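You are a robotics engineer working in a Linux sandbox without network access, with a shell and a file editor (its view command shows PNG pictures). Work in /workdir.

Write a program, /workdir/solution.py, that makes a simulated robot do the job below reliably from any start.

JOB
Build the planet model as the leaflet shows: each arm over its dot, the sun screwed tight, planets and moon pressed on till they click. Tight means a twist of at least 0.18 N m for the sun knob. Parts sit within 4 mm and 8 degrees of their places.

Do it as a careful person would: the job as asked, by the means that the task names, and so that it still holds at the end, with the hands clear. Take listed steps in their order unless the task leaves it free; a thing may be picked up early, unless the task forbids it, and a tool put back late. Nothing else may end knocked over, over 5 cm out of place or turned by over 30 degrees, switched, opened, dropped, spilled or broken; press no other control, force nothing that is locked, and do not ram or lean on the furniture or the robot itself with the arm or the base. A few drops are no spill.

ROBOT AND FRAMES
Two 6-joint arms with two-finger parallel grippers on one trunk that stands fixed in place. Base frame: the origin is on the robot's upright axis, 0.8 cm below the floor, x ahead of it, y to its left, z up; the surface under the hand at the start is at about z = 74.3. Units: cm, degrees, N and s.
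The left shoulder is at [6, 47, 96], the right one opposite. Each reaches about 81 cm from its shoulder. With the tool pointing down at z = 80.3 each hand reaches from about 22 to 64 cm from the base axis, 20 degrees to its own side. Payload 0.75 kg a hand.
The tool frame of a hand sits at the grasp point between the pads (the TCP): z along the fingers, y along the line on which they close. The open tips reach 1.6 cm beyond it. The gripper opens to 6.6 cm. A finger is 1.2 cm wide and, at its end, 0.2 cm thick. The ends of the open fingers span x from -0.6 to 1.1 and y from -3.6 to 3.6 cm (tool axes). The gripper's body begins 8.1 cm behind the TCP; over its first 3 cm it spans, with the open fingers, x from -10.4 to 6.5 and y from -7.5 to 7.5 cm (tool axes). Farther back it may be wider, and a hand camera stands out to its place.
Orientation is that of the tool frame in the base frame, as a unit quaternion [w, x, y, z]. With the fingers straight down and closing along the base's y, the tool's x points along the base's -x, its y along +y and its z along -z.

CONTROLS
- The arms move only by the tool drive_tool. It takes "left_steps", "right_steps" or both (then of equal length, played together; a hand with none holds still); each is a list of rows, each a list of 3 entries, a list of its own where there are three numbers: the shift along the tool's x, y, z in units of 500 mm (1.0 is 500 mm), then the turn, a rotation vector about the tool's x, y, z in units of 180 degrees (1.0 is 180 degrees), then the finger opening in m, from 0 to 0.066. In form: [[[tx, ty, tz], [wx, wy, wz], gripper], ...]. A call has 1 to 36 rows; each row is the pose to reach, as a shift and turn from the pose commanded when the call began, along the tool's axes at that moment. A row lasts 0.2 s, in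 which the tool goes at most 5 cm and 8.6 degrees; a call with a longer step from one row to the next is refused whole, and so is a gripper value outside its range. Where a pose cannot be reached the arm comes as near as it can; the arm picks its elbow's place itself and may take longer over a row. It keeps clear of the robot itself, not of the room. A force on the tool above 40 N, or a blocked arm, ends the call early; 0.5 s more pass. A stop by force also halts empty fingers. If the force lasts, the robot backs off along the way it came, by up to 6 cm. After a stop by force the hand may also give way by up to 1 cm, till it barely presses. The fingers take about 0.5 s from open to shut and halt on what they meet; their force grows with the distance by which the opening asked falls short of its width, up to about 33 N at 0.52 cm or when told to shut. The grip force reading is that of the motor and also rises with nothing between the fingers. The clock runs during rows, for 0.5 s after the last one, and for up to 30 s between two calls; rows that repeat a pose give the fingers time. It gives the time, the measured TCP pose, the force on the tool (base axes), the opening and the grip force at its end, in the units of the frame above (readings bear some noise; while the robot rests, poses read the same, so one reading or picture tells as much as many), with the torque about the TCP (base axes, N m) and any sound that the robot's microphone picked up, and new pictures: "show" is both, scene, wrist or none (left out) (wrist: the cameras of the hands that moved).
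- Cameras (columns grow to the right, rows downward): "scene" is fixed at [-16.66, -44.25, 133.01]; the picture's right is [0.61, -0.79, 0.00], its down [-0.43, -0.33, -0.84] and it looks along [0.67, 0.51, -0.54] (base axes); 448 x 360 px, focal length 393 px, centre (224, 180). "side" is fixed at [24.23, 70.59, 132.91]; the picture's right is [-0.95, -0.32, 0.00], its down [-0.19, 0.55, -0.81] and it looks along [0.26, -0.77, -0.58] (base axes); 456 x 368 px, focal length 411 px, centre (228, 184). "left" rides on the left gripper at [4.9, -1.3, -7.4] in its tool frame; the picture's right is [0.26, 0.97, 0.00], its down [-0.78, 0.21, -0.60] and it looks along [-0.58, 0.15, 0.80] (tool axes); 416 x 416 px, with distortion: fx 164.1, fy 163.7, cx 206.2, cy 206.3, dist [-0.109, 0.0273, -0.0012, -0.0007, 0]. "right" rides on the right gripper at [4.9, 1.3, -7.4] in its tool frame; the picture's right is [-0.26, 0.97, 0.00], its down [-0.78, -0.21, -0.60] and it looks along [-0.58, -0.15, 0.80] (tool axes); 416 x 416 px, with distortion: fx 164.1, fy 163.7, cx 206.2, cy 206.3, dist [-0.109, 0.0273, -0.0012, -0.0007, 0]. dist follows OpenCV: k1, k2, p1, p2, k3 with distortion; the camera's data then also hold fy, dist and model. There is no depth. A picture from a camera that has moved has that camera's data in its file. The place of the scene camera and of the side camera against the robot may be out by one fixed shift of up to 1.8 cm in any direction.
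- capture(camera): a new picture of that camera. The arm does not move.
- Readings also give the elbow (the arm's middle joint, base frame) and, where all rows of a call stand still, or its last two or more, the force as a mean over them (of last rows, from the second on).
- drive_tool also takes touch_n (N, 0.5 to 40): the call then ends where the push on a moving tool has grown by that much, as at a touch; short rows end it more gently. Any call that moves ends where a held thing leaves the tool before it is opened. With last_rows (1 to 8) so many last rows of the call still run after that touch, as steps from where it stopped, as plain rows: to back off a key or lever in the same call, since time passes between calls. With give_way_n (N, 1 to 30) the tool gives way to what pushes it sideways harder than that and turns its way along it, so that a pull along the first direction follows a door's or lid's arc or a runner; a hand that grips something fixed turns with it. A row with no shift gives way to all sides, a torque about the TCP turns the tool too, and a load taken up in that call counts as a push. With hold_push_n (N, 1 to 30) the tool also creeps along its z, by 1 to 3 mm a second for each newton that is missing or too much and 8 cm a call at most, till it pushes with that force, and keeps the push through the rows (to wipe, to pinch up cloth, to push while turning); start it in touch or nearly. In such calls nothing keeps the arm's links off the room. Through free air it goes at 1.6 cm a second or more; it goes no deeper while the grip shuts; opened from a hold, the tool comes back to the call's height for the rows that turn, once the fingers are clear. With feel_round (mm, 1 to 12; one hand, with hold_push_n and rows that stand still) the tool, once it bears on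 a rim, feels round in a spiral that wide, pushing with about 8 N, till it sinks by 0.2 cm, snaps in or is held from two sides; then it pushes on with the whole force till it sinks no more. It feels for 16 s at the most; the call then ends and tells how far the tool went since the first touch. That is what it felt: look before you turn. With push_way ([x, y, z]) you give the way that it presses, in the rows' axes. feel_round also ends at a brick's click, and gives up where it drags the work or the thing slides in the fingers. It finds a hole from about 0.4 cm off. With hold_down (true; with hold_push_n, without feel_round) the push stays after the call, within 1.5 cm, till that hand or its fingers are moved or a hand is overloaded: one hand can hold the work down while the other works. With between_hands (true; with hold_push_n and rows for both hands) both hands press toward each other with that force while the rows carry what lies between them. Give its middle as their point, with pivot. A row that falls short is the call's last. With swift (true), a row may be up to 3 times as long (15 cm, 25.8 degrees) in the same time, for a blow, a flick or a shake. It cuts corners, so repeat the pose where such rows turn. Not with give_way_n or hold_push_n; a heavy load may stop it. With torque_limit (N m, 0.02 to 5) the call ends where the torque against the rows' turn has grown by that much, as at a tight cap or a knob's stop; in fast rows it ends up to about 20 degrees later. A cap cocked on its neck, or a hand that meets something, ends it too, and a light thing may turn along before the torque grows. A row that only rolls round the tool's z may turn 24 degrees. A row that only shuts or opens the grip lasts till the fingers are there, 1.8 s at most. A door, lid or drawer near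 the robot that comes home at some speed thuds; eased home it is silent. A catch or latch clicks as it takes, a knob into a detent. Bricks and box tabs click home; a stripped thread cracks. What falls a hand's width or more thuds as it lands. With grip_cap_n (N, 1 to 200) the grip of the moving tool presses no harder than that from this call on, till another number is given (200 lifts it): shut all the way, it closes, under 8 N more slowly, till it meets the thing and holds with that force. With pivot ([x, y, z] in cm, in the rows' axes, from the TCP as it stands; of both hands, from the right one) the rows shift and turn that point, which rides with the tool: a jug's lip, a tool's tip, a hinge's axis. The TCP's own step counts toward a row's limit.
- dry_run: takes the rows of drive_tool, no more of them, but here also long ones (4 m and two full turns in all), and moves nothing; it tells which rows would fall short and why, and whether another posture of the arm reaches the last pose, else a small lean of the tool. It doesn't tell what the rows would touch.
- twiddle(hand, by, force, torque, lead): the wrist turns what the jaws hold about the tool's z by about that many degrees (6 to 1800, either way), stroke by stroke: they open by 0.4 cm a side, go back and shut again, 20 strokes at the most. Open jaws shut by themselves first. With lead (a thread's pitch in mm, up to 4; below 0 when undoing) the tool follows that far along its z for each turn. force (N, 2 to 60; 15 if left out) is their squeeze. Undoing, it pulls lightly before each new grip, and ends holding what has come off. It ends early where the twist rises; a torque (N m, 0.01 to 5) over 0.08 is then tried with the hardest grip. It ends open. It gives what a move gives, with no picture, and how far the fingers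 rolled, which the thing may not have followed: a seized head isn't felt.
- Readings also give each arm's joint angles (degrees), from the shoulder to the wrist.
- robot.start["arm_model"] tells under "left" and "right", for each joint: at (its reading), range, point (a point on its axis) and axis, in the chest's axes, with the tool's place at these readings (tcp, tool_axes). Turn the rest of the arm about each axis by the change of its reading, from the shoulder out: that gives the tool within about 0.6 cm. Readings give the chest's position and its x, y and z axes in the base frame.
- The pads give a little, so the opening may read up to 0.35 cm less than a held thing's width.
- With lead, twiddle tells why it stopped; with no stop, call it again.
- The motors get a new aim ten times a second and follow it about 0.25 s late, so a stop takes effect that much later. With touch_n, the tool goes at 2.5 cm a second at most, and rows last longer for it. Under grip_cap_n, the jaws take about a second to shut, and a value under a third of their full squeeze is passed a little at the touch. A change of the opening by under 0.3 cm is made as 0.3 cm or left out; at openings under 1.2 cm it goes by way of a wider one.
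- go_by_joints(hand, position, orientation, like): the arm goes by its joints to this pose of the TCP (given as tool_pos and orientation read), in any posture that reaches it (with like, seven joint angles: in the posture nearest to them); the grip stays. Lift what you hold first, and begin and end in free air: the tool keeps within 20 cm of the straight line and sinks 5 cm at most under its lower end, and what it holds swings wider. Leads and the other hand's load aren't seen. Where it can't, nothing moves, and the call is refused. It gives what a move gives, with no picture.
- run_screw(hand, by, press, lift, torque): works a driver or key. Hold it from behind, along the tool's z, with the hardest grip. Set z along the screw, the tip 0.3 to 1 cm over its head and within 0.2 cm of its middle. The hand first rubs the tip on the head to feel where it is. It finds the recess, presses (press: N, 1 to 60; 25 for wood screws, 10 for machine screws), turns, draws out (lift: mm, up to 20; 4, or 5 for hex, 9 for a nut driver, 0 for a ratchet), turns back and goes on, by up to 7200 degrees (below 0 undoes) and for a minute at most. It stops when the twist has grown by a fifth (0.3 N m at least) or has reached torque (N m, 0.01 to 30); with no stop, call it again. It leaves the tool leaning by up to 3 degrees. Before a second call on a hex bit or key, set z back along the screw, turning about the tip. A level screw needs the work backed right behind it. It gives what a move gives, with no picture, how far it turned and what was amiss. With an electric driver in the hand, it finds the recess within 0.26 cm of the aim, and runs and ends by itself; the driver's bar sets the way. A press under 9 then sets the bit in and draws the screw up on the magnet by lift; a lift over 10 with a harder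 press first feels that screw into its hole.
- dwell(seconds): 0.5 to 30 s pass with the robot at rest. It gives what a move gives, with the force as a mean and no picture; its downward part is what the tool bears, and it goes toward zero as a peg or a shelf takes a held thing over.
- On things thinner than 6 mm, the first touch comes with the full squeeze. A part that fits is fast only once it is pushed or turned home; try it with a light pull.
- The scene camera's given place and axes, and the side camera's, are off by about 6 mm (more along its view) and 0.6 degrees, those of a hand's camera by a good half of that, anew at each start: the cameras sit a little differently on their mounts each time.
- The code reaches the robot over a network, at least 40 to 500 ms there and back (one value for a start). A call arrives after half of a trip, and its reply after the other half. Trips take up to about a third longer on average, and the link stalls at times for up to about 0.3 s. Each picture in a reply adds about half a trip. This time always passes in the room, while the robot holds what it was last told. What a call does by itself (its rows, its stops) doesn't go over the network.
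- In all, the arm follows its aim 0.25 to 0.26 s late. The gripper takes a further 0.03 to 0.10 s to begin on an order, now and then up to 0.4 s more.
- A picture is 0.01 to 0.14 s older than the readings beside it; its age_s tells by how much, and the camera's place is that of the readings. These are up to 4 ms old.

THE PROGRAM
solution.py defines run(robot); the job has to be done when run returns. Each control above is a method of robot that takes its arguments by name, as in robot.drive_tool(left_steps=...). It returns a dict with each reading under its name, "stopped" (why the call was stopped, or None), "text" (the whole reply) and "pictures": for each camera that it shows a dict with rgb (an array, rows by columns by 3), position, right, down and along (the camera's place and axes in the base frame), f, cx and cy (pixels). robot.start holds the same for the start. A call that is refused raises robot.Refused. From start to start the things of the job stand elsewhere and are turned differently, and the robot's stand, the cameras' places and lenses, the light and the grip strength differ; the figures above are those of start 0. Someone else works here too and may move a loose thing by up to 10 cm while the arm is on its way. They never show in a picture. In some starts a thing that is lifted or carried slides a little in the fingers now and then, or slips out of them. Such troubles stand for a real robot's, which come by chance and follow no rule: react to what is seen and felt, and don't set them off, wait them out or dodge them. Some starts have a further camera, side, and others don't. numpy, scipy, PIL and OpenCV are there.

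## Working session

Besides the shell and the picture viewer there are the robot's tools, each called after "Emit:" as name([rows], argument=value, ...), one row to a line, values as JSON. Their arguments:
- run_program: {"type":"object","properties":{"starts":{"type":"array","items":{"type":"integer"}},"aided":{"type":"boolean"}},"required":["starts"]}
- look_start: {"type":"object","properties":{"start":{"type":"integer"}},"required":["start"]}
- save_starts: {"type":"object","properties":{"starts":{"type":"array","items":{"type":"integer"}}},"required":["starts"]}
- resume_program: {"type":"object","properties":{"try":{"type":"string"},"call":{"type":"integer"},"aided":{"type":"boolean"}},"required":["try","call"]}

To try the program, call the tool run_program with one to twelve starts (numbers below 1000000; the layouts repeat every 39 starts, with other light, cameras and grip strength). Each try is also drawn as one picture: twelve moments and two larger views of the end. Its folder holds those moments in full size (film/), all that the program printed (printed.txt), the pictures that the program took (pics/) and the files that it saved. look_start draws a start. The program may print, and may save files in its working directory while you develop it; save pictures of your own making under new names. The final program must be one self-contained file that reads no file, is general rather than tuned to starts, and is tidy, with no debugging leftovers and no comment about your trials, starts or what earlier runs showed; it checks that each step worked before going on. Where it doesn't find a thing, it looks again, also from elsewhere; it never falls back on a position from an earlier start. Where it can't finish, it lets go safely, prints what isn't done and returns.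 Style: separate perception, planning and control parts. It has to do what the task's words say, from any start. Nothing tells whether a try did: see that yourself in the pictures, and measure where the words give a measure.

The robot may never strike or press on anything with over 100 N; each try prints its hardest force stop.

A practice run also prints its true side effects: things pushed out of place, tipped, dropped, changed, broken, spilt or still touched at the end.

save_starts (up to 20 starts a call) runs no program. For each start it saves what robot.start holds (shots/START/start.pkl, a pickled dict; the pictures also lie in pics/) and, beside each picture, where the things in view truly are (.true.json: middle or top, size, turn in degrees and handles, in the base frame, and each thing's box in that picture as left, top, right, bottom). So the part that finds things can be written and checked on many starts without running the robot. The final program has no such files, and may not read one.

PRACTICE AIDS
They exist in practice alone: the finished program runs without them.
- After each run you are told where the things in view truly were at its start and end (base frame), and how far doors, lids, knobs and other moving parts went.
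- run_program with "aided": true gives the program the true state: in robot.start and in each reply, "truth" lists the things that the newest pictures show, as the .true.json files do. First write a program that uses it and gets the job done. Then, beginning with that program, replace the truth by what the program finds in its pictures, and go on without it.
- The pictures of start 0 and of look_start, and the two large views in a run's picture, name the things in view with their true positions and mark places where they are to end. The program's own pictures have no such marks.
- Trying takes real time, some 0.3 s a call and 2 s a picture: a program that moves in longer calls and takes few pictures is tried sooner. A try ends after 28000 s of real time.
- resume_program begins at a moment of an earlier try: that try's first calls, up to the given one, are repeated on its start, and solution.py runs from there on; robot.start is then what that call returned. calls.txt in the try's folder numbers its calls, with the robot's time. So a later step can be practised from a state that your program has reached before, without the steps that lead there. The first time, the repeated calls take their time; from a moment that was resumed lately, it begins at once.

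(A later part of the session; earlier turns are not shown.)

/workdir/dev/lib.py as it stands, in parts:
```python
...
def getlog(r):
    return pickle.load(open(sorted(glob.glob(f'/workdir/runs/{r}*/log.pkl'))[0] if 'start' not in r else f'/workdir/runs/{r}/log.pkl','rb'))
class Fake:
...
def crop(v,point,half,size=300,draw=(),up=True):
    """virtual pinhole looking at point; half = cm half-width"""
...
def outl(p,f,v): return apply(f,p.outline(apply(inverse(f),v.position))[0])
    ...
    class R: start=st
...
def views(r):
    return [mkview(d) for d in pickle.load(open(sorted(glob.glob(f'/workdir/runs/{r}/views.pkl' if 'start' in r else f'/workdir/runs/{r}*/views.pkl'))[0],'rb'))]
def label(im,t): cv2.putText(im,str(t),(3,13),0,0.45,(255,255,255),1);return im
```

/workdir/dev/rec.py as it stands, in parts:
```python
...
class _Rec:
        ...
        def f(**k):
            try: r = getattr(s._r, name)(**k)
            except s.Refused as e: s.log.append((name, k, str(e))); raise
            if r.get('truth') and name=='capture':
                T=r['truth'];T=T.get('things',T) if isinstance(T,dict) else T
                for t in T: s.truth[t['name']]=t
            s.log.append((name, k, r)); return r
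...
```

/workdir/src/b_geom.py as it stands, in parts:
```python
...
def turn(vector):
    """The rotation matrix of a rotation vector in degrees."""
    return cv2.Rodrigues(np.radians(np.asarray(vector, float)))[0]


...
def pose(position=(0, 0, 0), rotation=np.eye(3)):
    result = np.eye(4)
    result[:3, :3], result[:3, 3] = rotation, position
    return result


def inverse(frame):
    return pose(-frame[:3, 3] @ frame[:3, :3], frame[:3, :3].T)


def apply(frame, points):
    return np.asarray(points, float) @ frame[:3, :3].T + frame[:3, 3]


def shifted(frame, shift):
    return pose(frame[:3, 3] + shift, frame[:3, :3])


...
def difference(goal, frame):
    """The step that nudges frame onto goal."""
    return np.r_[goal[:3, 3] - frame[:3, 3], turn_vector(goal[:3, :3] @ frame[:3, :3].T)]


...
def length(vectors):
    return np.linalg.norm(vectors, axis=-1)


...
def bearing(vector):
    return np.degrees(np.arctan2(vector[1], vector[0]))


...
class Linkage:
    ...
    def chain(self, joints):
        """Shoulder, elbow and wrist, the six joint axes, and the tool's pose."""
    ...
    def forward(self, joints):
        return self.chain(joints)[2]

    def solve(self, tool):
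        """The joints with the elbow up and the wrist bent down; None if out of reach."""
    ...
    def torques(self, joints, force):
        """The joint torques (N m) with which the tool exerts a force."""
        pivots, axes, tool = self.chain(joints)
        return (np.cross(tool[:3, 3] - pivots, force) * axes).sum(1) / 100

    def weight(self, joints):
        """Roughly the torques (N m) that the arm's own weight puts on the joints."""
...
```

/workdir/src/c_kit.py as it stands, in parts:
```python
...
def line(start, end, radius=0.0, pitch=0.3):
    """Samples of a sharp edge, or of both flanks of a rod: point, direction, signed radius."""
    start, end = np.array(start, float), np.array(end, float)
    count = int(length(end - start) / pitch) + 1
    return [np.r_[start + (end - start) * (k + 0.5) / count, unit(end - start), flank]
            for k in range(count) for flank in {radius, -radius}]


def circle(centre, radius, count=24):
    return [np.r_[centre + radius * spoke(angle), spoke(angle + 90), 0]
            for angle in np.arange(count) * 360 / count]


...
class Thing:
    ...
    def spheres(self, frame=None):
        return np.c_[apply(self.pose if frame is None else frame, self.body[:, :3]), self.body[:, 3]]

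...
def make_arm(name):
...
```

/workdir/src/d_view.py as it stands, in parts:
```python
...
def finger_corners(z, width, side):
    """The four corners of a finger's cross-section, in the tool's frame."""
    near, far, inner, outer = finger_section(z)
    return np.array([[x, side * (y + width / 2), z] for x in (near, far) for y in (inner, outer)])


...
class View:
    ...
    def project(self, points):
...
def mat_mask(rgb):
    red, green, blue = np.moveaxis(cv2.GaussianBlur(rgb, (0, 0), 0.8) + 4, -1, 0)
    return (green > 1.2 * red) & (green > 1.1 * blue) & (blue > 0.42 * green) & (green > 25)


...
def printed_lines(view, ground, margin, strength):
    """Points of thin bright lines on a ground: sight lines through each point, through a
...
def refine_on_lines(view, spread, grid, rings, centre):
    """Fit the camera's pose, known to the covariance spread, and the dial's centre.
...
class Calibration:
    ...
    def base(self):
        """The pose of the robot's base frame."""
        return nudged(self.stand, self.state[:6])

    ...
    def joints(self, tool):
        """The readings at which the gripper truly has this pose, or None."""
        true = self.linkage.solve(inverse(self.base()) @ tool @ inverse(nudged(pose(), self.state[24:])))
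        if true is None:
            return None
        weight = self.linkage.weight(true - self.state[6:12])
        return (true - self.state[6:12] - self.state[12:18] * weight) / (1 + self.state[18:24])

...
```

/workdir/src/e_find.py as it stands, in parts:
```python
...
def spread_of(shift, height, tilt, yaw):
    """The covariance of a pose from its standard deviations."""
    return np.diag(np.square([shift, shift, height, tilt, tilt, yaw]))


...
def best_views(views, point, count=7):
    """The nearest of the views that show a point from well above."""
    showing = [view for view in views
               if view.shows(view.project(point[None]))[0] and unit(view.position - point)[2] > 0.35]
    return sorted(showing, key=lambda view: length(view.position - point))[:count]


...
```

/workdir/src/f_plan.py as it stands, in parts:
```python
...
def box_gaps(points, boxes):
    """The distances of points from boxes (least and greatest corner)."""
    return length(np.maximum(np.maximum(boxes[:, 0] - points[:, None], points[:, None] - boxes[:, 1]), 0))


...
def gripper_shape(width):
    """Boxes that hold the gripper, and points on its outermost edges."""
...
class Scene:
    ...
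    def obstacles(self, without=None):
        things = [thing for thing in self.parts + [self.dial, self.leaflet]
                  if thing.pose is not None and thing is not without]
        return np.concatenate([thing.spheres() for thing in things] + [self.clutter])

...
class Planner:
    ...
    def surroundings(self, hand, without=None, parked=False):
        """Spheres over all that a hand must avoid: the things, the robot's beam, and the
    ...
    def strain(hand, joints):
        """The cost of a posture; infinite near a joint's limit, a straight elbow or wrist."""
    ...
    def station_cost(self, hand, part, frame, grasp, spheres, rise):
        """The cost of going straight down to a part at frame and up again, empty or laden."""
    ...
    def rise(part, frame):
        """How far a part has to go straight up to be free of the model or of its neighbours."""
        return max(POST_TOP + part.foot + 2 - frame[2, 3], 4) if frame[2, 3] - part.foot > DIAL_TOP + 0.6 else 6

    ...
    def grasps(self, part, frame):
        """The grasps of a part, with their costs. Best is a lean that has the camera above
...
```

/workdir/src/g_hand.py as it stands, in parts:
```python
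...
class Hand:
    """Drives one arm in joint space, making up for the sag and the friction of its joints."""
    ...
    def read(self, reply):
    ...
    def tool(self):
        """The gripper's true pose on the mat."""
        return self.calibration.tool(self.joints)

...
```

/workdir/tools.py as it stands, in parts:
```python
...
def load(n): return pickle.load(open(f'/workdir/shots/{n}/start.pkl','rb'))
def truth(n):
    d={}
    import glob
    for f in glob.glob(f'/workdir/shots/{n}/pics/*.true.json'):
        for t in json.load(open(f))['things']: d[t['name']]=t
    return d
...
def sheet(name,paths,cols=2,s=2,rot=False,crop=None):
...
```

View /workdir/tmp/a.png

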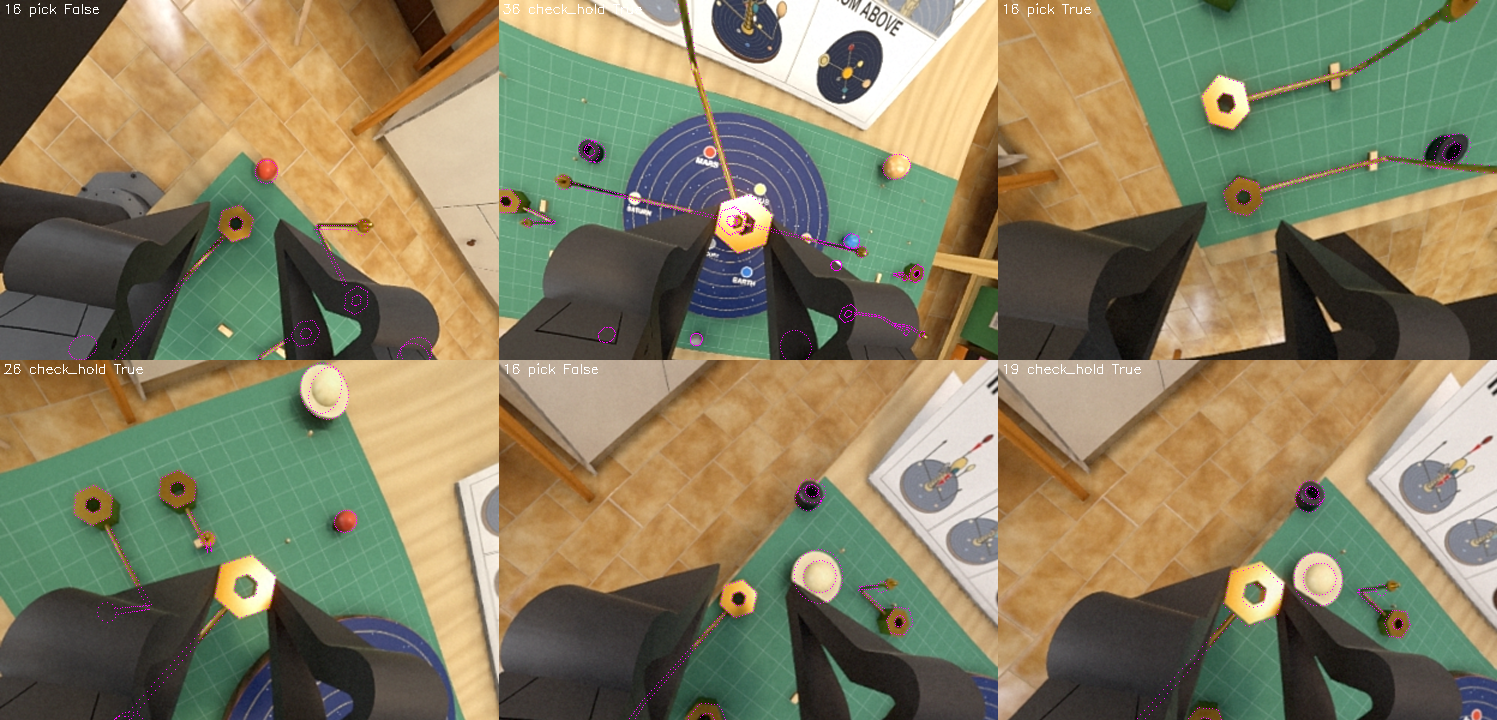

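```bash
cd /workdir/dev && cat >> lib.py <<'E'
def moves(r):
    L=getlog(r.replace('_','_start'));H={s:Hand(Fake(L),s,pose()) for s in('left','right')};C={};out=[]
    for i,(n,k,rep) in enumerate(L):
        if isinstance(rep,str): continue
        if n=='go_by_joints':
            C[k['hand']]=pose(k['position'],Rotation.from_quat(np.roll(k['orientation'],-1)).as_matrix());H[k['hand']].read(rep)
        if n=='drive_tool':
            s='left' if 'left_steps' in k else 'right';h=H[s];j0=h.joints;h.read(rep)
            P=[C[s]]+[C[s]@pose(np.array(a)*50,turn(np.array(b)*180)) for a,b,g in k[s+'_steps']];C[s]=P[-1]
            out.append(dict(i=i,side=s,cmd=np.array([h.linkage.solve(p) for p in P]),j0=j0,j=h.joints,w=h.linkage.weight(h.joints),F=h.force,T=np.array(rep[s+'_torque']),open=k[s+'_steps'][-1][2],h=h,rep=rep,k=k))
    return out
E
cat > w1.py <<'E'
from lib import *
W,Hh=380,200;rows=[]
for r in sys.argv[1:]:
  M=moves(r)
  for side in ('left',):
    row=[]
    for j in (0,1,2,4):
        im=np.full((Hh,W,3),255,np.uint8)
        for y in np.arange(-3,3.1,1): cv2.line(im,(0,int(Hh/2-y*30)),(W,int(Hh/2-y*30)),(220,220,220) if y else (0,0,0))
        for m in M:
            if m['side']!=side: continue
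            d=np.diff(m['cmd'][:,j]);d=d[np.abs(d)>1e-3];moved=abs(m['j'][j]-m['j0'][j])>.15
            x=m['w'][j]*(40 if j==1 else 60 if j==2 else 150)+(0 if j<3 else 190) if j else m['j'][0]*2+190
            cv2.circle(im,(int(x),int(Hh/2-(m['cmd'][-1,j]-m['j'][j])*30)),2,(150,150,150) if not len(d) or not moved else (255,0,0) if d[-1]>0 else (0,0,255),-1)
        cv2.putText(im,f'{r} j{j}',(3,13),0,.45,(0,0,0));row.append(im)
    rows+=row
sheet('a',rows,4,1)
for m in moves('012_3')[-6:]: print(m['i'],m['open'],m['cmd'][-1]-m['j'],m['j']-m['j0'],m['F'])
E
python3 w1.py 012_0 012_2 012_3 011_0
```

```text
39 0.038 [-0.17 -0.57  0.19  0.56 -0.35 -0.46] [-0.14  4.    0.15  3.5  -1.67 -4.7 ] [1.4 0.3 3.7]
41 0.038 [ 0.04 -0.45 -0.38  0.53 -0.17 -0.59] [ 0.01  3.19  0.02  4.32 -1.82 -5.2 ] [-2.6  1.5  4.1]
43 0.038 [ 0.05 -0.54 -0.32  0.36 -0.2  -0.28] [ 0.    1.77  0.07  3.47 -0.9  -4.4 ] [-1.   0.3  3. ]
44 0.038 [ 0.06 -1.07 -0.34 -0.13  0.22  0.2 ] [-0.01  0.   -0.01  0.21 -0.27 -0.2 ] [ 1.8 -0.8 -2.7]
45 0.0 [-0.51 -1.04 -0.35  0.17 -0.05 -0.2 ] [ 0.57 -0.03  0.01 -0.31  0.27  0.4 ] [ 0.9 -0.1 -0.1]
46 0.0 [ 0.08 -1.76 -0.33  0.11  0.5   0.03] [-0.03 -9.05  0.79 -9.5   2.91 12.2 ] [ 5.2 -3.2 -7. ]
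```

View /workdir/tmp/a.png

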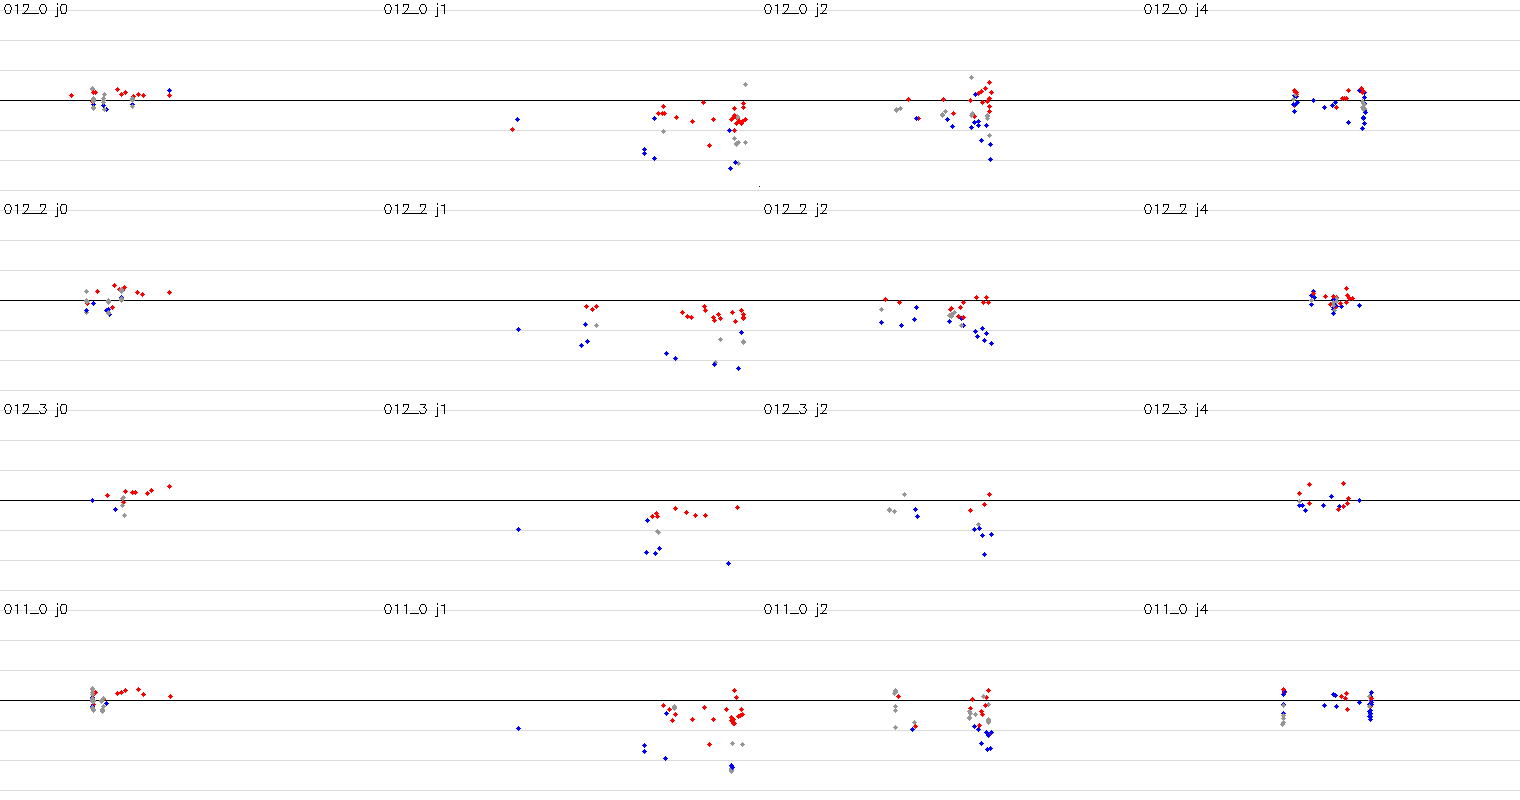

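```bash
cd /workdir/dev && cat > w2.py <<'E'
from lib import *
M=moves('012_3')
print(M[-3]['rep']['text']);print(M[-2]['rep']['text'],M[-2]['k'])
V=views('012_start3');ims=[];p=make_arm('saturn')
for i in (17,18,19):
    v=V[i];s=3;tool=v.pose@inverse(v.mount);im=cv2.resize(((v.rgb/255)**.6*255).astype(np.uint8),None,fx=s,fy=s,interpolation=cv2.INTER_CUBIC)
    P=np.concatenate([apply(tool,finger_corners(z,v.width,sd)) for z in np.arange(-5,1.61,.3) for sd in(-1,1)]+[outl(p,V[19].poses['saturn arm'] if i<19 else tool@v.hold,v)])
    for x,y in (v.project(P)+.5)*s-.5: cv2.circle(im,(int(round(x)),int(round(y))),1,(255,0,255))
    ims.append(im[400:800,340:850]);print(v.mount[:3,3])
sheet('a',ims,3,1)
E
python3 w2.py
```

```text
clock: 101.2
left_tool_pos: [49.66, 31.77, 75.49]
left_orientation: [-0.084, 0.903, 0.267, 0.326]
left_wrist_force: [1.8, -0.8, -2.7]
left_torque: [0.02, -0.07, 0.0]
left_width: 3.79
left_grasp_force: 0.1
left_joint angles: [33.6, 37.7, 0.0, 109.4, -71.6, 37.1, -52.3]
left_elbow: [25.18, 34.3, 116.11]
right_tool_pos: [34.11, -41.96, 106.05]
right_orientation: [0.002, -0.002, 1.0, 0.001]
right_wrist_force: [8.3, 2.5, 3.9]
right_torque: [0.05, 0.09, -0.12]
right_width: 6.59
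right_grasp_force: 0.1
right_joint angles: [10.1, -14.0, 0.0, 105.0, 0.0, 88.8, 9.9]
right_elbow: [4.52, -47.3, 126.51]
left joints allow a turn about the tool's z of: [120.0, -220.0]
chest position: [0.01, -0.0, 96.0]
chest axes: [[1.0, 0.0, 0.0], [0.0, 1.0, 0.0], [0.0, 0.0, 1.0]]
clock: 102.7
left_tool_pos: [49.76, 32.3, 75.51]
left_orientation: [-0.088, 0.901, 0.272, 0.326]
left_wrist_force: [0.9, -0.1, -0.1]
left_mean force: [1.29, -0.06, -0.73]
left_torque: [0.15, -0.02, 0.1]
left_width: 2.53
left_grasp_force: 28.2
left_joint angles: [33.0, 37.6, 0.0, 109.4, -71.3, 37.4, -52.7]
left_elbow: [25.29, 34.5, 116.1]
right_tool_pos: [34.11, -41.97, 106.06]
right_orientation: [0.002, -0.002, 1.0, 0.001]
right_wrist_force: [6.8, 2.1, 2.8]
right_mean force: [7.43, 2.85, 3.62]
right_torque: [0.06, 0.11, -0.1]
right_width: 6.59
right_grasp_force: 0.2
right_joint angles: [10.1, -14.1, 0.0, 105.0, 0.0, 88.8, 9.9]
right_elbow: [4.52, -47.3, 126.51]
left joints allow a turn about the tool's z of: [120.0, -220.0]
chest position: [0.01, -0.0, 96.0]
chest axes: [[1.0, 0.0, 0.0001], [0.0, 1.0, 0.0], [-0.0001, 0.0, 1.0]] {'left_steps': [[[0.0, 0.0, 0.0], [0.0, 0.0, 0.0], 0.0], [[0.0, 0.0, 0.0], [0.0, 0.0, 0.0], 0.0]]}
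[ 5.06 -1.69 -7.34]
[ 5.06 -1.69 -7.34]
[ 5.06 -1.69 -7.34]
```

View /workdir/tmp/a.png

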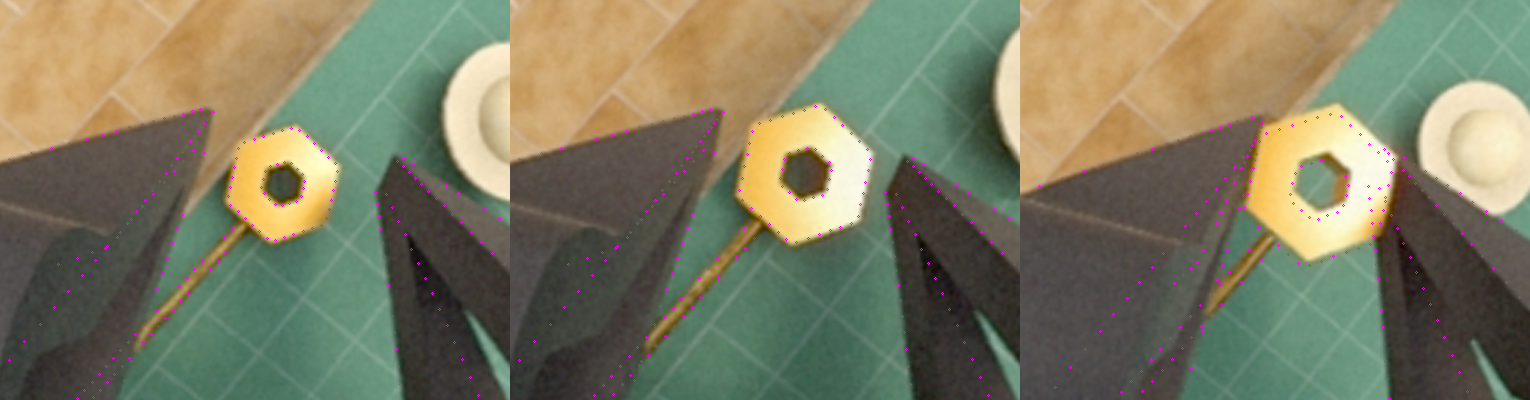

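```bash
cd /workdir/dev && cat > w3.py <<'E'
from lib import *
for r in sys.argv[1:]:
    M=moves(r);V=views(r.replace('_','_start'));print(r)
    for side in ('left',):
        prev=None
        for v in V:
            if v.side!=side or v.index<16: continue
            m=[m for m in M if m['side']==side and m['i']<v.call][-1];h=m['h']
            if not v.located:
                g=printed_lines(v,mat_mask(v.rgb),5,0.003);rg=g[:,:0]
                c,inf,hits=refine_on_lines(v,spread_of(.3,.3,1,1),g,rg,np.zeros(2));ex=f'{g.shape[1]} {hits}'
            else: ex=''
            q=h.linkage.solve(inverse(V[16].base)@v.pose@inverse(v.mount))
            cam=V[16].base@h.linkage.forward(m['j'])
            print(v.index,v.by,m['j'][:3],'true-read',q-m['j'],difference(v.pose@inverse(v.mount),cam),ex)
E
python3 w3.py 012_3 012_2 012_0
```

```text
012_3
16 pick [-33.42  28.71 109.19] true-read [-0.3   0.77 -0.58 -0.89  0.32 -0.61] [-0.14 -0.23 -0.44 -0.42  0.35  1.02] 4000 [np.int64(2408), np.int64(0)]
17 pick [-33.56  32.72 109.34] true-read [-0.32  0.8  -0.61 -0.8   0.37 -0.6 ] [-0.13 -0.21 -0.44 -0.29  0.25  0.98] 4000 [np.int64(2367), np.int64(0)]
18 pick [-33.55  35.9  109.35] true-read [-0.34  0.86 -0.72 -0.91  0.41 -0.5 ] [-0.12 -0.21 -0.45 -0.25  0.22  1.01] 4000 [np.int64(2221), np.int64(0)]
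19 check_hold [-33.01  28.59 110.21] true-read [-0.22  0.7  -0.41 -0.8   0.28 -0.67] [-0.16 -0.11 -0.45 -0.37  0.36  1.07] 
012_2
16 pick [-38.78  12.32 123.04] true-read [-0.38  0.5  -0.27  2.4   1.14 -3.98] [-0.08  0.39 -0.27  1.72  0.34  1.83] 
17 pick [-40.54  15.12 125.98] true-read [-0.38  0.5  -0.44  2.59  1.27 -4.27] [-0.02  0.29 -0.21  1.4   0.29  1.84] 
18 pick [-40.68  19.2  126.93] true-read [-0.47  0.63 -0.42  2.89  1.4  -4.73] [-0.13  0.31 -0.32  1.54  0.48  1.85] 
19 check_hold [-40.68  11.43 125.05] true-read [-0.43  0.49 -0.27  2.46  1.33 -4.16] [-0.1   0.39 -0.26  1.61  0.34  1.93] 
20 check_hold [-34.04  40.9   75.  ] true-read [-0.3   0.39 -0.19  1.97  0.8  -3.73] [-0.12  0.41 -0.41  2.05  0.58  2.31] 
21 check_hold [-34.09  45.05  76.54] true-read [-0.26  0.43 -0.15  1.91  1.   -3.62] [-0.24  0.47 -0.46  2.08  0.9   2.06] 
22 set_down [-34.03  40.23  74.68] true-read [-0.31  0.34 -0.12  1.97  1.05 -3.63] [-0.21  0.47 -0.41  2.24  0.77  2.19] 
23 pick [-51.49  51.43  58.98] true-read [-0.29  1.12 -1.55  1.89  2.31 -3.27] [ 0.2   0.31  0.16  1.35 -2.31  2.95] 
24 pick [-51.49  53.2   60.88] true-read [-0.3   1.09 -1.43  1.88  2.23 -3.33] [ 0.21  0.31  0.12  1.33 -2.33  2.83] 
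25 pick [-51.62  55.68  60.83] true-read [-0.3   1.06 -1.47  1.92  2.13 -3.37] [ 0.26  0.26  0.16  1.19 -2.48  2.71] 
26 check_hold [-51.78  50.74  61.43] true-read [-0.34  1.07 -1.44  1.89  2.26 -3.26] [ 0.18  0.27  0.17  1.3  -2.34  2.81] 
012_0
16 pick [-43.07  30.47  98.58] true-read [ 0.32  0.69 -0.17  0.55 -0.68  1.96] [ 0.35  0.19 -0.46 -0.32  0.53 -1.81] 2913 [np.int64(1263), np.int64(0)]
17 pick [-42.95  33.77  99.21] true-read [ 0.28  0.83 -0.4   0.61 -0.49  1.87] [ 0.37  0.17 -0.46 -0.21  0.54 -1.82] 3247 [np.int64(1177), np.int64(0)]
18 pick [-43.    36.68  99.22] true-read [ 0.27  0.92 -0.6   0.64 -0.25  1.82] [ 0.38  0.16 -0.45 -0.08  0.61 -1.81] 3426 [np.int64(1113), np.int64(0)]
19 check_hold [-43.28  30.79  98.84] true-read [ 0.24  0.71 -0.21  0.65 -0.64  1.74] [ 0.35  0.17 -0.45 -0.18  0.42 -1.76] 2189 [np.int64(783), np.int64(0)]
20 check_hold [-48.65  40.89  61.14] true-read [ 0.31  0.66 -0.32  0.51 -0.16  2.15] [ 0.43  0.25 -0.51  1.04 -1.15 -1.62] 
21 check_hold [-48.57  42.05  62.11] true-read [ 0.33  0.7  -0.41  0.46 -0.14  2.14] [ 0.45  0.24 -0.49  0.98 -1.14 -1.6 ] 
22 check_hold [-48.57  42.05  62.11] true-read [ 0.33  0.72 -0.45  0.45 -0.2   2.13] [ 0.47  0.22 -0.47  0.91 -1.19 -1.58] 
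23 thread [-48.33  41.3   60.61] true-read [ 0.34  0.68 -0.36  0.48 -0.09  2.13] [ 0.44  0.27 -0.51  1.   -1.08 -1.6 ] 
32 pick [-28.35  48.94  62.2 ] true-read [ 0.25  0.85 -0.79  0.5  -0.12  2.01] [ 0.36  0.25 -0.41 -0.31  0.42 -1.71] 
33 pick [-28.58  51.89  62.72] true-read [ 0.25  0.98 -0.97  0.51  0.03  1.93] [ 0.35  0.25 -0.44 -0.26  0.51 -1.63] 
34 pick [-28.57  54.19  62.78] true-read [ 0.23  0.95 -1.    0.55  0.1   1.93] [ 0.34  0.25 -0.4  -0.21  0.51 -1.68] 
35 check_hold [-28.59  49.49  62.28] true-read [ 0.28  0.87 -0.87  0.51 -0.01  2.08] [ 0.36  0.26 -0.38 -0.31  0.51 -1.72] 
36 check_hold [-59.09  52.42  39.82] true-read [ 0.42  0.81 -0.7   0.33 -0.03  2.16] [ 0.52  0.24 -0.41  1.31 -0.21 -1.5 ] 
```

```bash
cd /workdir/dev && cat > w4.py <<'E'
from lib import *
for r in sys.argv[1:]:
    M=[m for m in moves(r) if m['side']=='left'];A=[]
    for m in M:
        h=m['h'];piv,ax,t=h.linkage.chain(m['j']);tau=h.linkage.torques(m['j'],m['F'])+ax@m['T']
        A.append(np.c_[m['cmd'][-1]-m['j'],tau,m['w']])
    A=np.array(A);print(r,len(A));R=[]
    for j in range(6):
        B=np.c_[A[:,j,1:],np.ones(len(A))];c=np.linalg.lstsq(B,A[:,j,0],rcond=None)[0];res=A[:,j,0]-B@c;R.append(res)
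        print(j,c,'res %.2f'%res.std(),'ac %.2f'%np.corrcoef(res[1:],res[:-1])[0,1],'tau sd %.2f'%A[:,j,1].std())
    if r=='012_3' or r=='010_10':
        for m,res,a in zip(M,np.array(R).T,A):
            h=m['h'];print(m['i'],len(m['cmd'])-1,a[0,:2],difference(h.linkage.forward(m['j']+res),h.linkage.forward(m['j'])))
E
python3 w4.py 012_3 012_2 012_0 010_10 | head -90
```

```text
012_3 16
0 [-0.2   0.    0.07] res 0.23 ac 0.05 tau sd 0.37
1 [-0.    0.05 -1.26] res 0.58 ac 0.30 tau sd 1.32
2 [-0.14 -0.19  0.1 ] res 0.24 ac 0.08 tau sd 2.91
3 [ 0.42 -0.94  0.01] res 0.18 ac 0.17 tau sd 0.16
4 [ 0.    0.07 -0.03] res 0.26 ac -0.05 tau sd 2.15
5 [-4.84 34.57 -0.12] res 0.20 ac 0.38 tau sd 0.06
3 12 [-0.03 -0.28] [-0.16 -0.06 -0.38  0.3   0.32 -0.24]
5 13 [0.16 0.52] [ 0.11  0.18 -0.27  0.44  0.44 -0.07]
7 17 [0.25 0.73] [ 0.32  0.15  1.35 -0.89 -1.42  0.31]
9 22 [-0.31  0.22] [-0.07 -0.3   0.68 -0.54 -0.61 -0.38]
11 7 [ 0.27 -0.35] [ 0.1   0.02  0.65 -0.62 -0.81 -0.06]
13 7 [ 0.26 -0.5 ] [ 0.11  0.1  -0.48  0.35  0.32 -0.06]
15 7 [ 0.21 -0.19] [ 0.04  0.14 -0.5   0.28  0.3   0.06]
17 26 [ 0.32 -0.21] [-0.02  0.2  -0.44  0.17  0.43  0.17]
19 14 [ 0.44 -0.2 ] [-0.15  0.16 -0.3   0.    0.65  0.29]
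37 26 [-0.08  0.14] [-0.01 -0.17 -0.14 -0.1   0.19 -0.13]
39 3 [-0.17  0.42] [-0.3  -0.01 -0.44  0.16  0.49 -0.31]
41 3 [0.04 0.34] [-0.05  0.07 -0.34  0.1   0.15 -0.01]
43 2 [0.05 0.07] [-0.07  0.01 -0.29  0.04  0.21 -0.07]
44 1 [ 0.06 -0.08] [ 0.01  0.03  0.14  0.05 -0.06  0.26]
45 2 [-0.51  0.19] [-0.07 -0.46  0.11 -0.21 -0.19 -0.39]
46 7 [ 0.08 -0.65] [ 0.1  -0.03  0.69 -0.24 -0.77  0.51]
012_2 34
0 [-0.36  0.   -0.02] res 0.20 ac 0.09 tau sd 0.49
1 [-0.23 -0.02 -0.69] res 0.51 ac 0.31 tau sd 1.32
2 [-0.16 -0.11 -0.1 ] res 0.18 ac -0.10 tau sd 2.10
3 [ 0.09 -0.96  0.04] res 0.19 ac 0.27 tau sd 0.22
4 [ 0.01 -0.42 -0.05] res 0.18 ac -0.08 tau sd 1.43
5 [-3.41 -2.28 -0.06] res 0.25 ac -0.06 tau sd 0.08
012_0 46
0 [-0.19  0.    0.03] res 0.15 ac 0.09 tau sd 0.41
1 [-0.2  -0.08 -0.38] res 0.54 ac 0.54 tau sd 1.79
2 [-0.17 -0.19  0.25] res 0.33 ac 0.02 tau sd 2.33
3 [ 0.01 -1.2   0.  ] res 0.17 ac -0.05 tau sd 0.14
4 [ 0.   -0.51 -0.08] res 0.29 ac -0.14 tau sd 1.53
5 [-2.39 -7.22 -0.07] res 0.28 ac 0.09 tau sd 0.07
010_10 38
0 [-0.4   0.    0.12] res 0.14 ac 0.39 tau sd 0.31
1 [-0.2   0.01 -0.73] res 0.24 ac 0.13 tau sd 0.82
2 [-0.15 -0.39  0.94] res 0.18 ac 0.45 tau sd 1.26
3 [-0.66  0.49 -0.19] res 0.24 ac 0.52 tau sd 0.09
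4 [-0.05  0.36 -0.18] res 0.12 ac 0.52 tau sd 0.74
5 [  0.02 -54.24  -0.06] res 0.20 ac 0.20 tau sd 0.05
3 15 [ 0.06 -0.32] [-0.24 -0.06 -0.41  0.28  0.27 -0.96]
5 13 [ 0.21 -0.1 ] [ 0.01  0.1   0.73 -0.36 -0.77  0.27]
7 11 [ 0.07 -0.38] [-0.19 -0.14  0.09 -0.24 -0.26 -0.11]
8 36 [-0.45  0.36] [ 0.1  -0.14 -0.36  0.78  0.31 -0.34]
9 9 [-0.24  0.53] [ 0.17 -0.17 -0.2   0.42 -0.12  0.02]
10 5 [-0.31  0.63] [ 0.01 -0.22  0.32 -0.22 -0.32 -0.14]
12 1 [ 0.27 -0.38] [ 0.05 -0.05  0.09 -0.1   0.    0.12]
14 1 [ 0.31 -0.75] [-0.07 -0.17  0.05 -0.21  0.16  0.01]
16 1 [ 0.33 -0.4 ] [-0.08  0.05 -0.21  0.03  0.4   0.15]
18 1 [ 0.36 -0.24] [ 0.03  0.08 -0.03 -0.11  0.22  0.23]
20 1 [ 0.39 -0.68] [-0.07 -0.03 -0.04 -0.14  0.27  0.11]
22 1 [ 0.42 -0.05] [ 0.16  0.16  0.05 -0.17  0.11  0.35]
24 1 [ 0.45 -0.46] [ 0.    0.1  -0.1  -0.08  0.32  0.25]
26 1 [0.35 0.1 ] [ 0.14  0.17 -0.07 -0.12  0.11  0.29]
28 4 [ 0.3  -0.35] [-0.04  0.04 -0.17 -0.01  0.19  0.05]
30 4 [ 0.33 -0.58] [-0.1  -0.01 -0.23  0.02  0.26 -0.01]
32 4 [ 0.36 -0.22] [ 0.05  0.1  -0.15 -0.05  0.16  0.16]
34 4 [ 0.32 -0.08] [ 0.13  0.09  0.12 -0.13 -0.15  0.1 ]
36 4 [ 0.35 -0.25] [ 0.08  0.08 -0.03 -0.04 -0.02  0.08]
38 4 [ 0.28 -0.27] [-0.    0.06 -0.04  0.06  0.03 -0.02]
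40 4 [ 0.22 -0.47] [-0.07 -0.04  0.02  0.07 -0.05 -0.19]
42 1 [ 0.23 -0.02] [ 0.04  0.11 -0.03  0.13 -0.03 -0.03]
44 1 [ 0.23 -0.39] [-0.02 -0.03  0.08  0.02 -0.12 -0.16]
46 1 [ 0.23 -0.4 ] [-0.06 -0.01 -0.07  0.11  0.02 -0.15]
48 1 [ 0.24 -0.3 ] [-0.03  0.04 -0.02  0.13 -0.02 -0.12]
50 1 [ 0.24 -0.55] [-0.06 -0.08  0.08 -0.01 -0.1  -0.2 ]
52 1 [ 0.24 -0.14] [-0.04  0.18 -0.26  0.37  0.16  0.03]
54 1 [ 0.2  -0.22] [-0.01  0.1  -0.09  0.17  0.02  0.23]
56 1 [ 0.39 -0.57] [ 0.04 -0.01  0.21 -0.13  0.02  0.15]
58 1 [ 0.2  -0.06] [0.04 0.1  0.09 0.2  0.03 0.1 ]
60 1 [ 0.39 -0.15] [ 0.16  0.12  0.08 -0.09 -0.16  0.12]
62 1 [ 0.33 -0.79] [-0.07 -0.09 -0.06  0.02 -0.03 -0.21]
64 1 [ 0.29 -0.42] [ 0.03 -0.01  0.02 -0.01 -0.14 -0.07]
66 1 [ 0.31 -0.16] [ 0.09  0.1   0.01  0.03 -0.12  0.05]
68 1 [ 0.27 -0.51] [ 0.02 -0.07  0.15 -0.19 -0.18  0.06]
70 1 [ 0.29 -0.72] [-0.01 -0.11  0.12 -0.12 -0.22 -0.05]
72 1 [ 0.25 -0.52] [-0.01 -0.03 -0.03  0.03 -0.12  0.02]
74 1 [ 0.26 -0.28] [ 0.09 -0.07  0.19 -0.25 -0.18  0.  ]
```

```bash
cd /workdir/dev && cat > w5.py <<'E'
from lib import *
for r in sys.argv[1:]:
    V=views(r.replace('_','_start'));print(r)
    for v in V:
        if v.located: continue
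        p0=v.pose;g=printed_lines(v,mat_mask(v.rgb),7,0.006);rg=g[:,:0]
        c,inf,hits=refine_on_lines(v,spread_of(.3,.3,1,1),g,rg,np.zeros(2))
        print(v.index,v.by,difference(v.pose@inverse(v.mount),p0@inverse(v.mount)),g.shape[1],hits)
E
python3 w5.py 012_3 012_2 012_0 012_1
```

```text
012_3
16 pick [ 0.08 -0.08 -0.02 -0.28 -0.41  0.46] 4000 [np.int64(2410), np.int64(0)]
17 pick [ 0.1  -0.09 -0.02 -0.15 -0.47  0.38] 4000 [np.int64(2410), np.int64(0)]
18 pick [ 0.12 -0.12 -0.04 -0.13 -0.45  0.39] 4000 [np.int64(2206), np.int64(0)]
012_2
012_0
16 pick [ 0.15 -0.11 -0.14 -0.15 -0.05 -0.03] 2417 [np.int64(1359), np.int64(0)]
17 pick [ 0.18 -0.14 -0.13 -0.04 -0.04 -0.01] 2709 [np.int64(1279), np.int64(0)]
18 pick [ 0.2  -0.15 -0.11  0.1  -0.01  0.01] 2790 [np.int64(1221), np.int64(0)]
19 check_hold [ 0.16 -0.11 -0.15 -0.15 -0.08  0.02] 1804 [np.int64(878), np.int64(0)]
012_1
```

```bash
cd /workdir/dev && cat >> lib.py <<'E'
REC=None;D=print
def TR(p): return None
class _U(pickle.Unpickler):
    def persistent_load(s,k): return globals()[k]
def ck(r,name): return _U(open(f"/workdir/runs/{r.replace('_','_start')}/ck_{name}.pkl",'rb')).load()
def why(S,p,frame):
    pl=S.planner
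    for h in S.hands:
        sp=np.r_[pl.surroundings(h,p,parked=True),p.spheres(frame)[length(p.body[:,:3])>1.3]]
        for c,g in pl.grasps(p,frame):
            t=frame@g;q=h.calibration.joints(t);q2=h.calibration.joints(shifted(t,Z*pl.rise(p,frame)))
            if q is None: continue
            boxes,_=gripper_shape(round(p.span+1.2,1));gap=box_gaps(apply(inverse(t),sp[:,:3]),boxes).min(1)-sp[:,3]
            print(h.side,'lean %.0f yb %.0f'%(np.degrees(np.arcsin(g[2,0])),bearing(g[:,1])),np.round(q),'%.1f %.1f'%(pl.strain(h,q),pl.strain(h,q2)),'gap %.2f'%gap.min(),sp[gap.argmin()],'%.1f'%pl.station_cost(h,p,frame,g,pl.surroundings(h,p,parked=True),pl.rise(p,frame)))
def plan_map(S,name='a'):
    im=np.full((700,1000,3),255,np.uint8);c=S.scene.dial.pose[:3,3];f=lambda p:(int(500-(p[1]-c[1])*10),int(400-(p[0]-c[0])*10))
    cv2.rectangle(im,f(S.scene.mat[0]),f(S.scene.mat[1]),(0,150,0))
    for s in S.scene.obstacles(): cv2.circle(im,f(s),int(s[3]*10),(255,0,0) if s[3]==.25 and s[2]==.25 else (0,0,0))
    return im
E
python3 - <<'E'
from lib import *
S=ck('012_1','saturn');p=S.scene.parts[0];print(p.pose,S.scene.mat,S.hands[0].linkage.limits.T)
import io,contextlib
o=io.StringIO()
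with contextlib.redirect_stdout(o): why(S,p,p.pose)
print('\n'.join(l for l in o.getvalue().split('\n') if 'lean 0' in l or 'lean 22' in l))
E
```

```text
[[-0.08  0.98 -0.18  6.41]
 [-1.   -0.09 -0.04 41.17]
 [-0.05  0.18  0.98  0.45]
 [ 0.    0.    0.    1.  ]] [[-14.79 -23.58  -0.8 ]
 [ 18.61  43.62   0.  ]] [[-175. -104.    2. -175. -105. -175.]
 [ 175.   70.  178.  175.  126.  175.]]
left lean 0 yb 120 [-11.  44.  85.   8.  42.  54.] 0.0 0.0 gap 1.04 [ 6.28 39.58  0.37  0.25] inf
left lean 22 yb 120 [-18.  54.  67.  26.  67.  38.] 0.0 0.0 gap 0.99 [ 6.24 39.11  0.34  0.25] inf
left lean 0 yb -150 [-10.  44.  84.   8.  42. -35.] 0.0 0.0 gap 0.17 [ 6.24 39.11  0.34  0.25] inf
left lean 22 yb -150 [ -6.  57.  58.  -5.  74. -24.] 0.1 0.0 gap 0.06 [ 6.24 39.11  0.34  0.25] inf
left lean 0 yb -120 [-10.  44.  85.   8.  42. -65.] 0.0 0.0 gap 1.11 [ 6.28 39.58  0.37  0.25] inf
left lean 22 yb -120 [ -2.  52.  70. -15.  62. -44.] 0.0 0.0 gap 1.01 [ 6.28 39.58  0.37  0.25] inf
left lean 0 yb -90 [-10.  44.  85.   8.  41. -95.] 0.0 0.0 gap 1.18 [ 0.11 41.22  1.46  0.95] inf
left lean 22 yb -90 [ -1.  46.  83. -25.  47. -62.] 0.0 0.0 gap 1.41 [ 0.11 41.22  1.46  0.95] inf
left lean 0 yb -60 [ -10.   44.   86.    8.   41. -125.] 0.0 0.0 gap 0.77 [ 0.11 41.22  1.46  0.95] inf
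left lean 22 yb -60 [ -2.  41.  96. -36.  30. -79.] 0.0 0.0 gap 0.36 [ 0.11 41.22  1.46  0.95] inf
left lean 0 yb -30 [ -10.   43.   86.    8.   41. -155.] 0.0 0.0 gap 0.17 [ 6.24 39.11  0.34  0.25] inf
left lean 22 yb -30 [  -5.   38.  104.  -42.   13. -103.] 0.2 0.1 gap 0.06 [ 6.24 39.11  0.34  0.25] inf
left lean 0 yb 60 [-11.  44.  86.   8.  41. 114.] 0.0 0.0 gap 0.87 [ 0.11 41.22  1.46  0.95] inf
left lean 22 yb 60 [-19.  43.  93.  49.  37.  71.] 0.0 0.0 gap -0.03 [ 0.11 41.22  1.46  0.95] inf
left lean 0 yb 90 [-11.  44.  85.   8.  42.  84.] 0.0 0.0 gap 1.18 [ 0.11 41.22  1.46  0.95] inf
left lean 22 yb 90 [-20.  48.  81.  37.  53.  55.] 0.0 0.0 gap -0.70 [ 3.88 29.29  8.34  0.7 ] inf
```

```bash
cd /workdir/dev && cat > w6.py <<'E'
from lib import *
r,name,pn=sys.argv[1:4]
S=ck(r,name);p=[p for p in S.scene.parts if str(p)==pn][0];V=views(r.replace('_','_start'))[:len(S.TOUR)*2]
print(V[-1].truth[pn]);c=p.spheres()[:,:3];c=(c.min(0)+c.max(0))/2
B=best_views(V,p.pose[:3,3])
sheet('a',[label(crop(v,c,11,380,[outl(p,p.pose,v)[::3]]),v.index) for v in B],4,1)
E
python3 w6.py 012_1 saturn "saturn arm"
```

```text
{'name': 'saturn arm', 'centre': [39.6, 32.8, 78.5], 'size': [13.4, 3.0, 10.0], 'yaw': -91.0, 'tilt': 1, 'foot_top_z': [73.4, 83.6]}
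```

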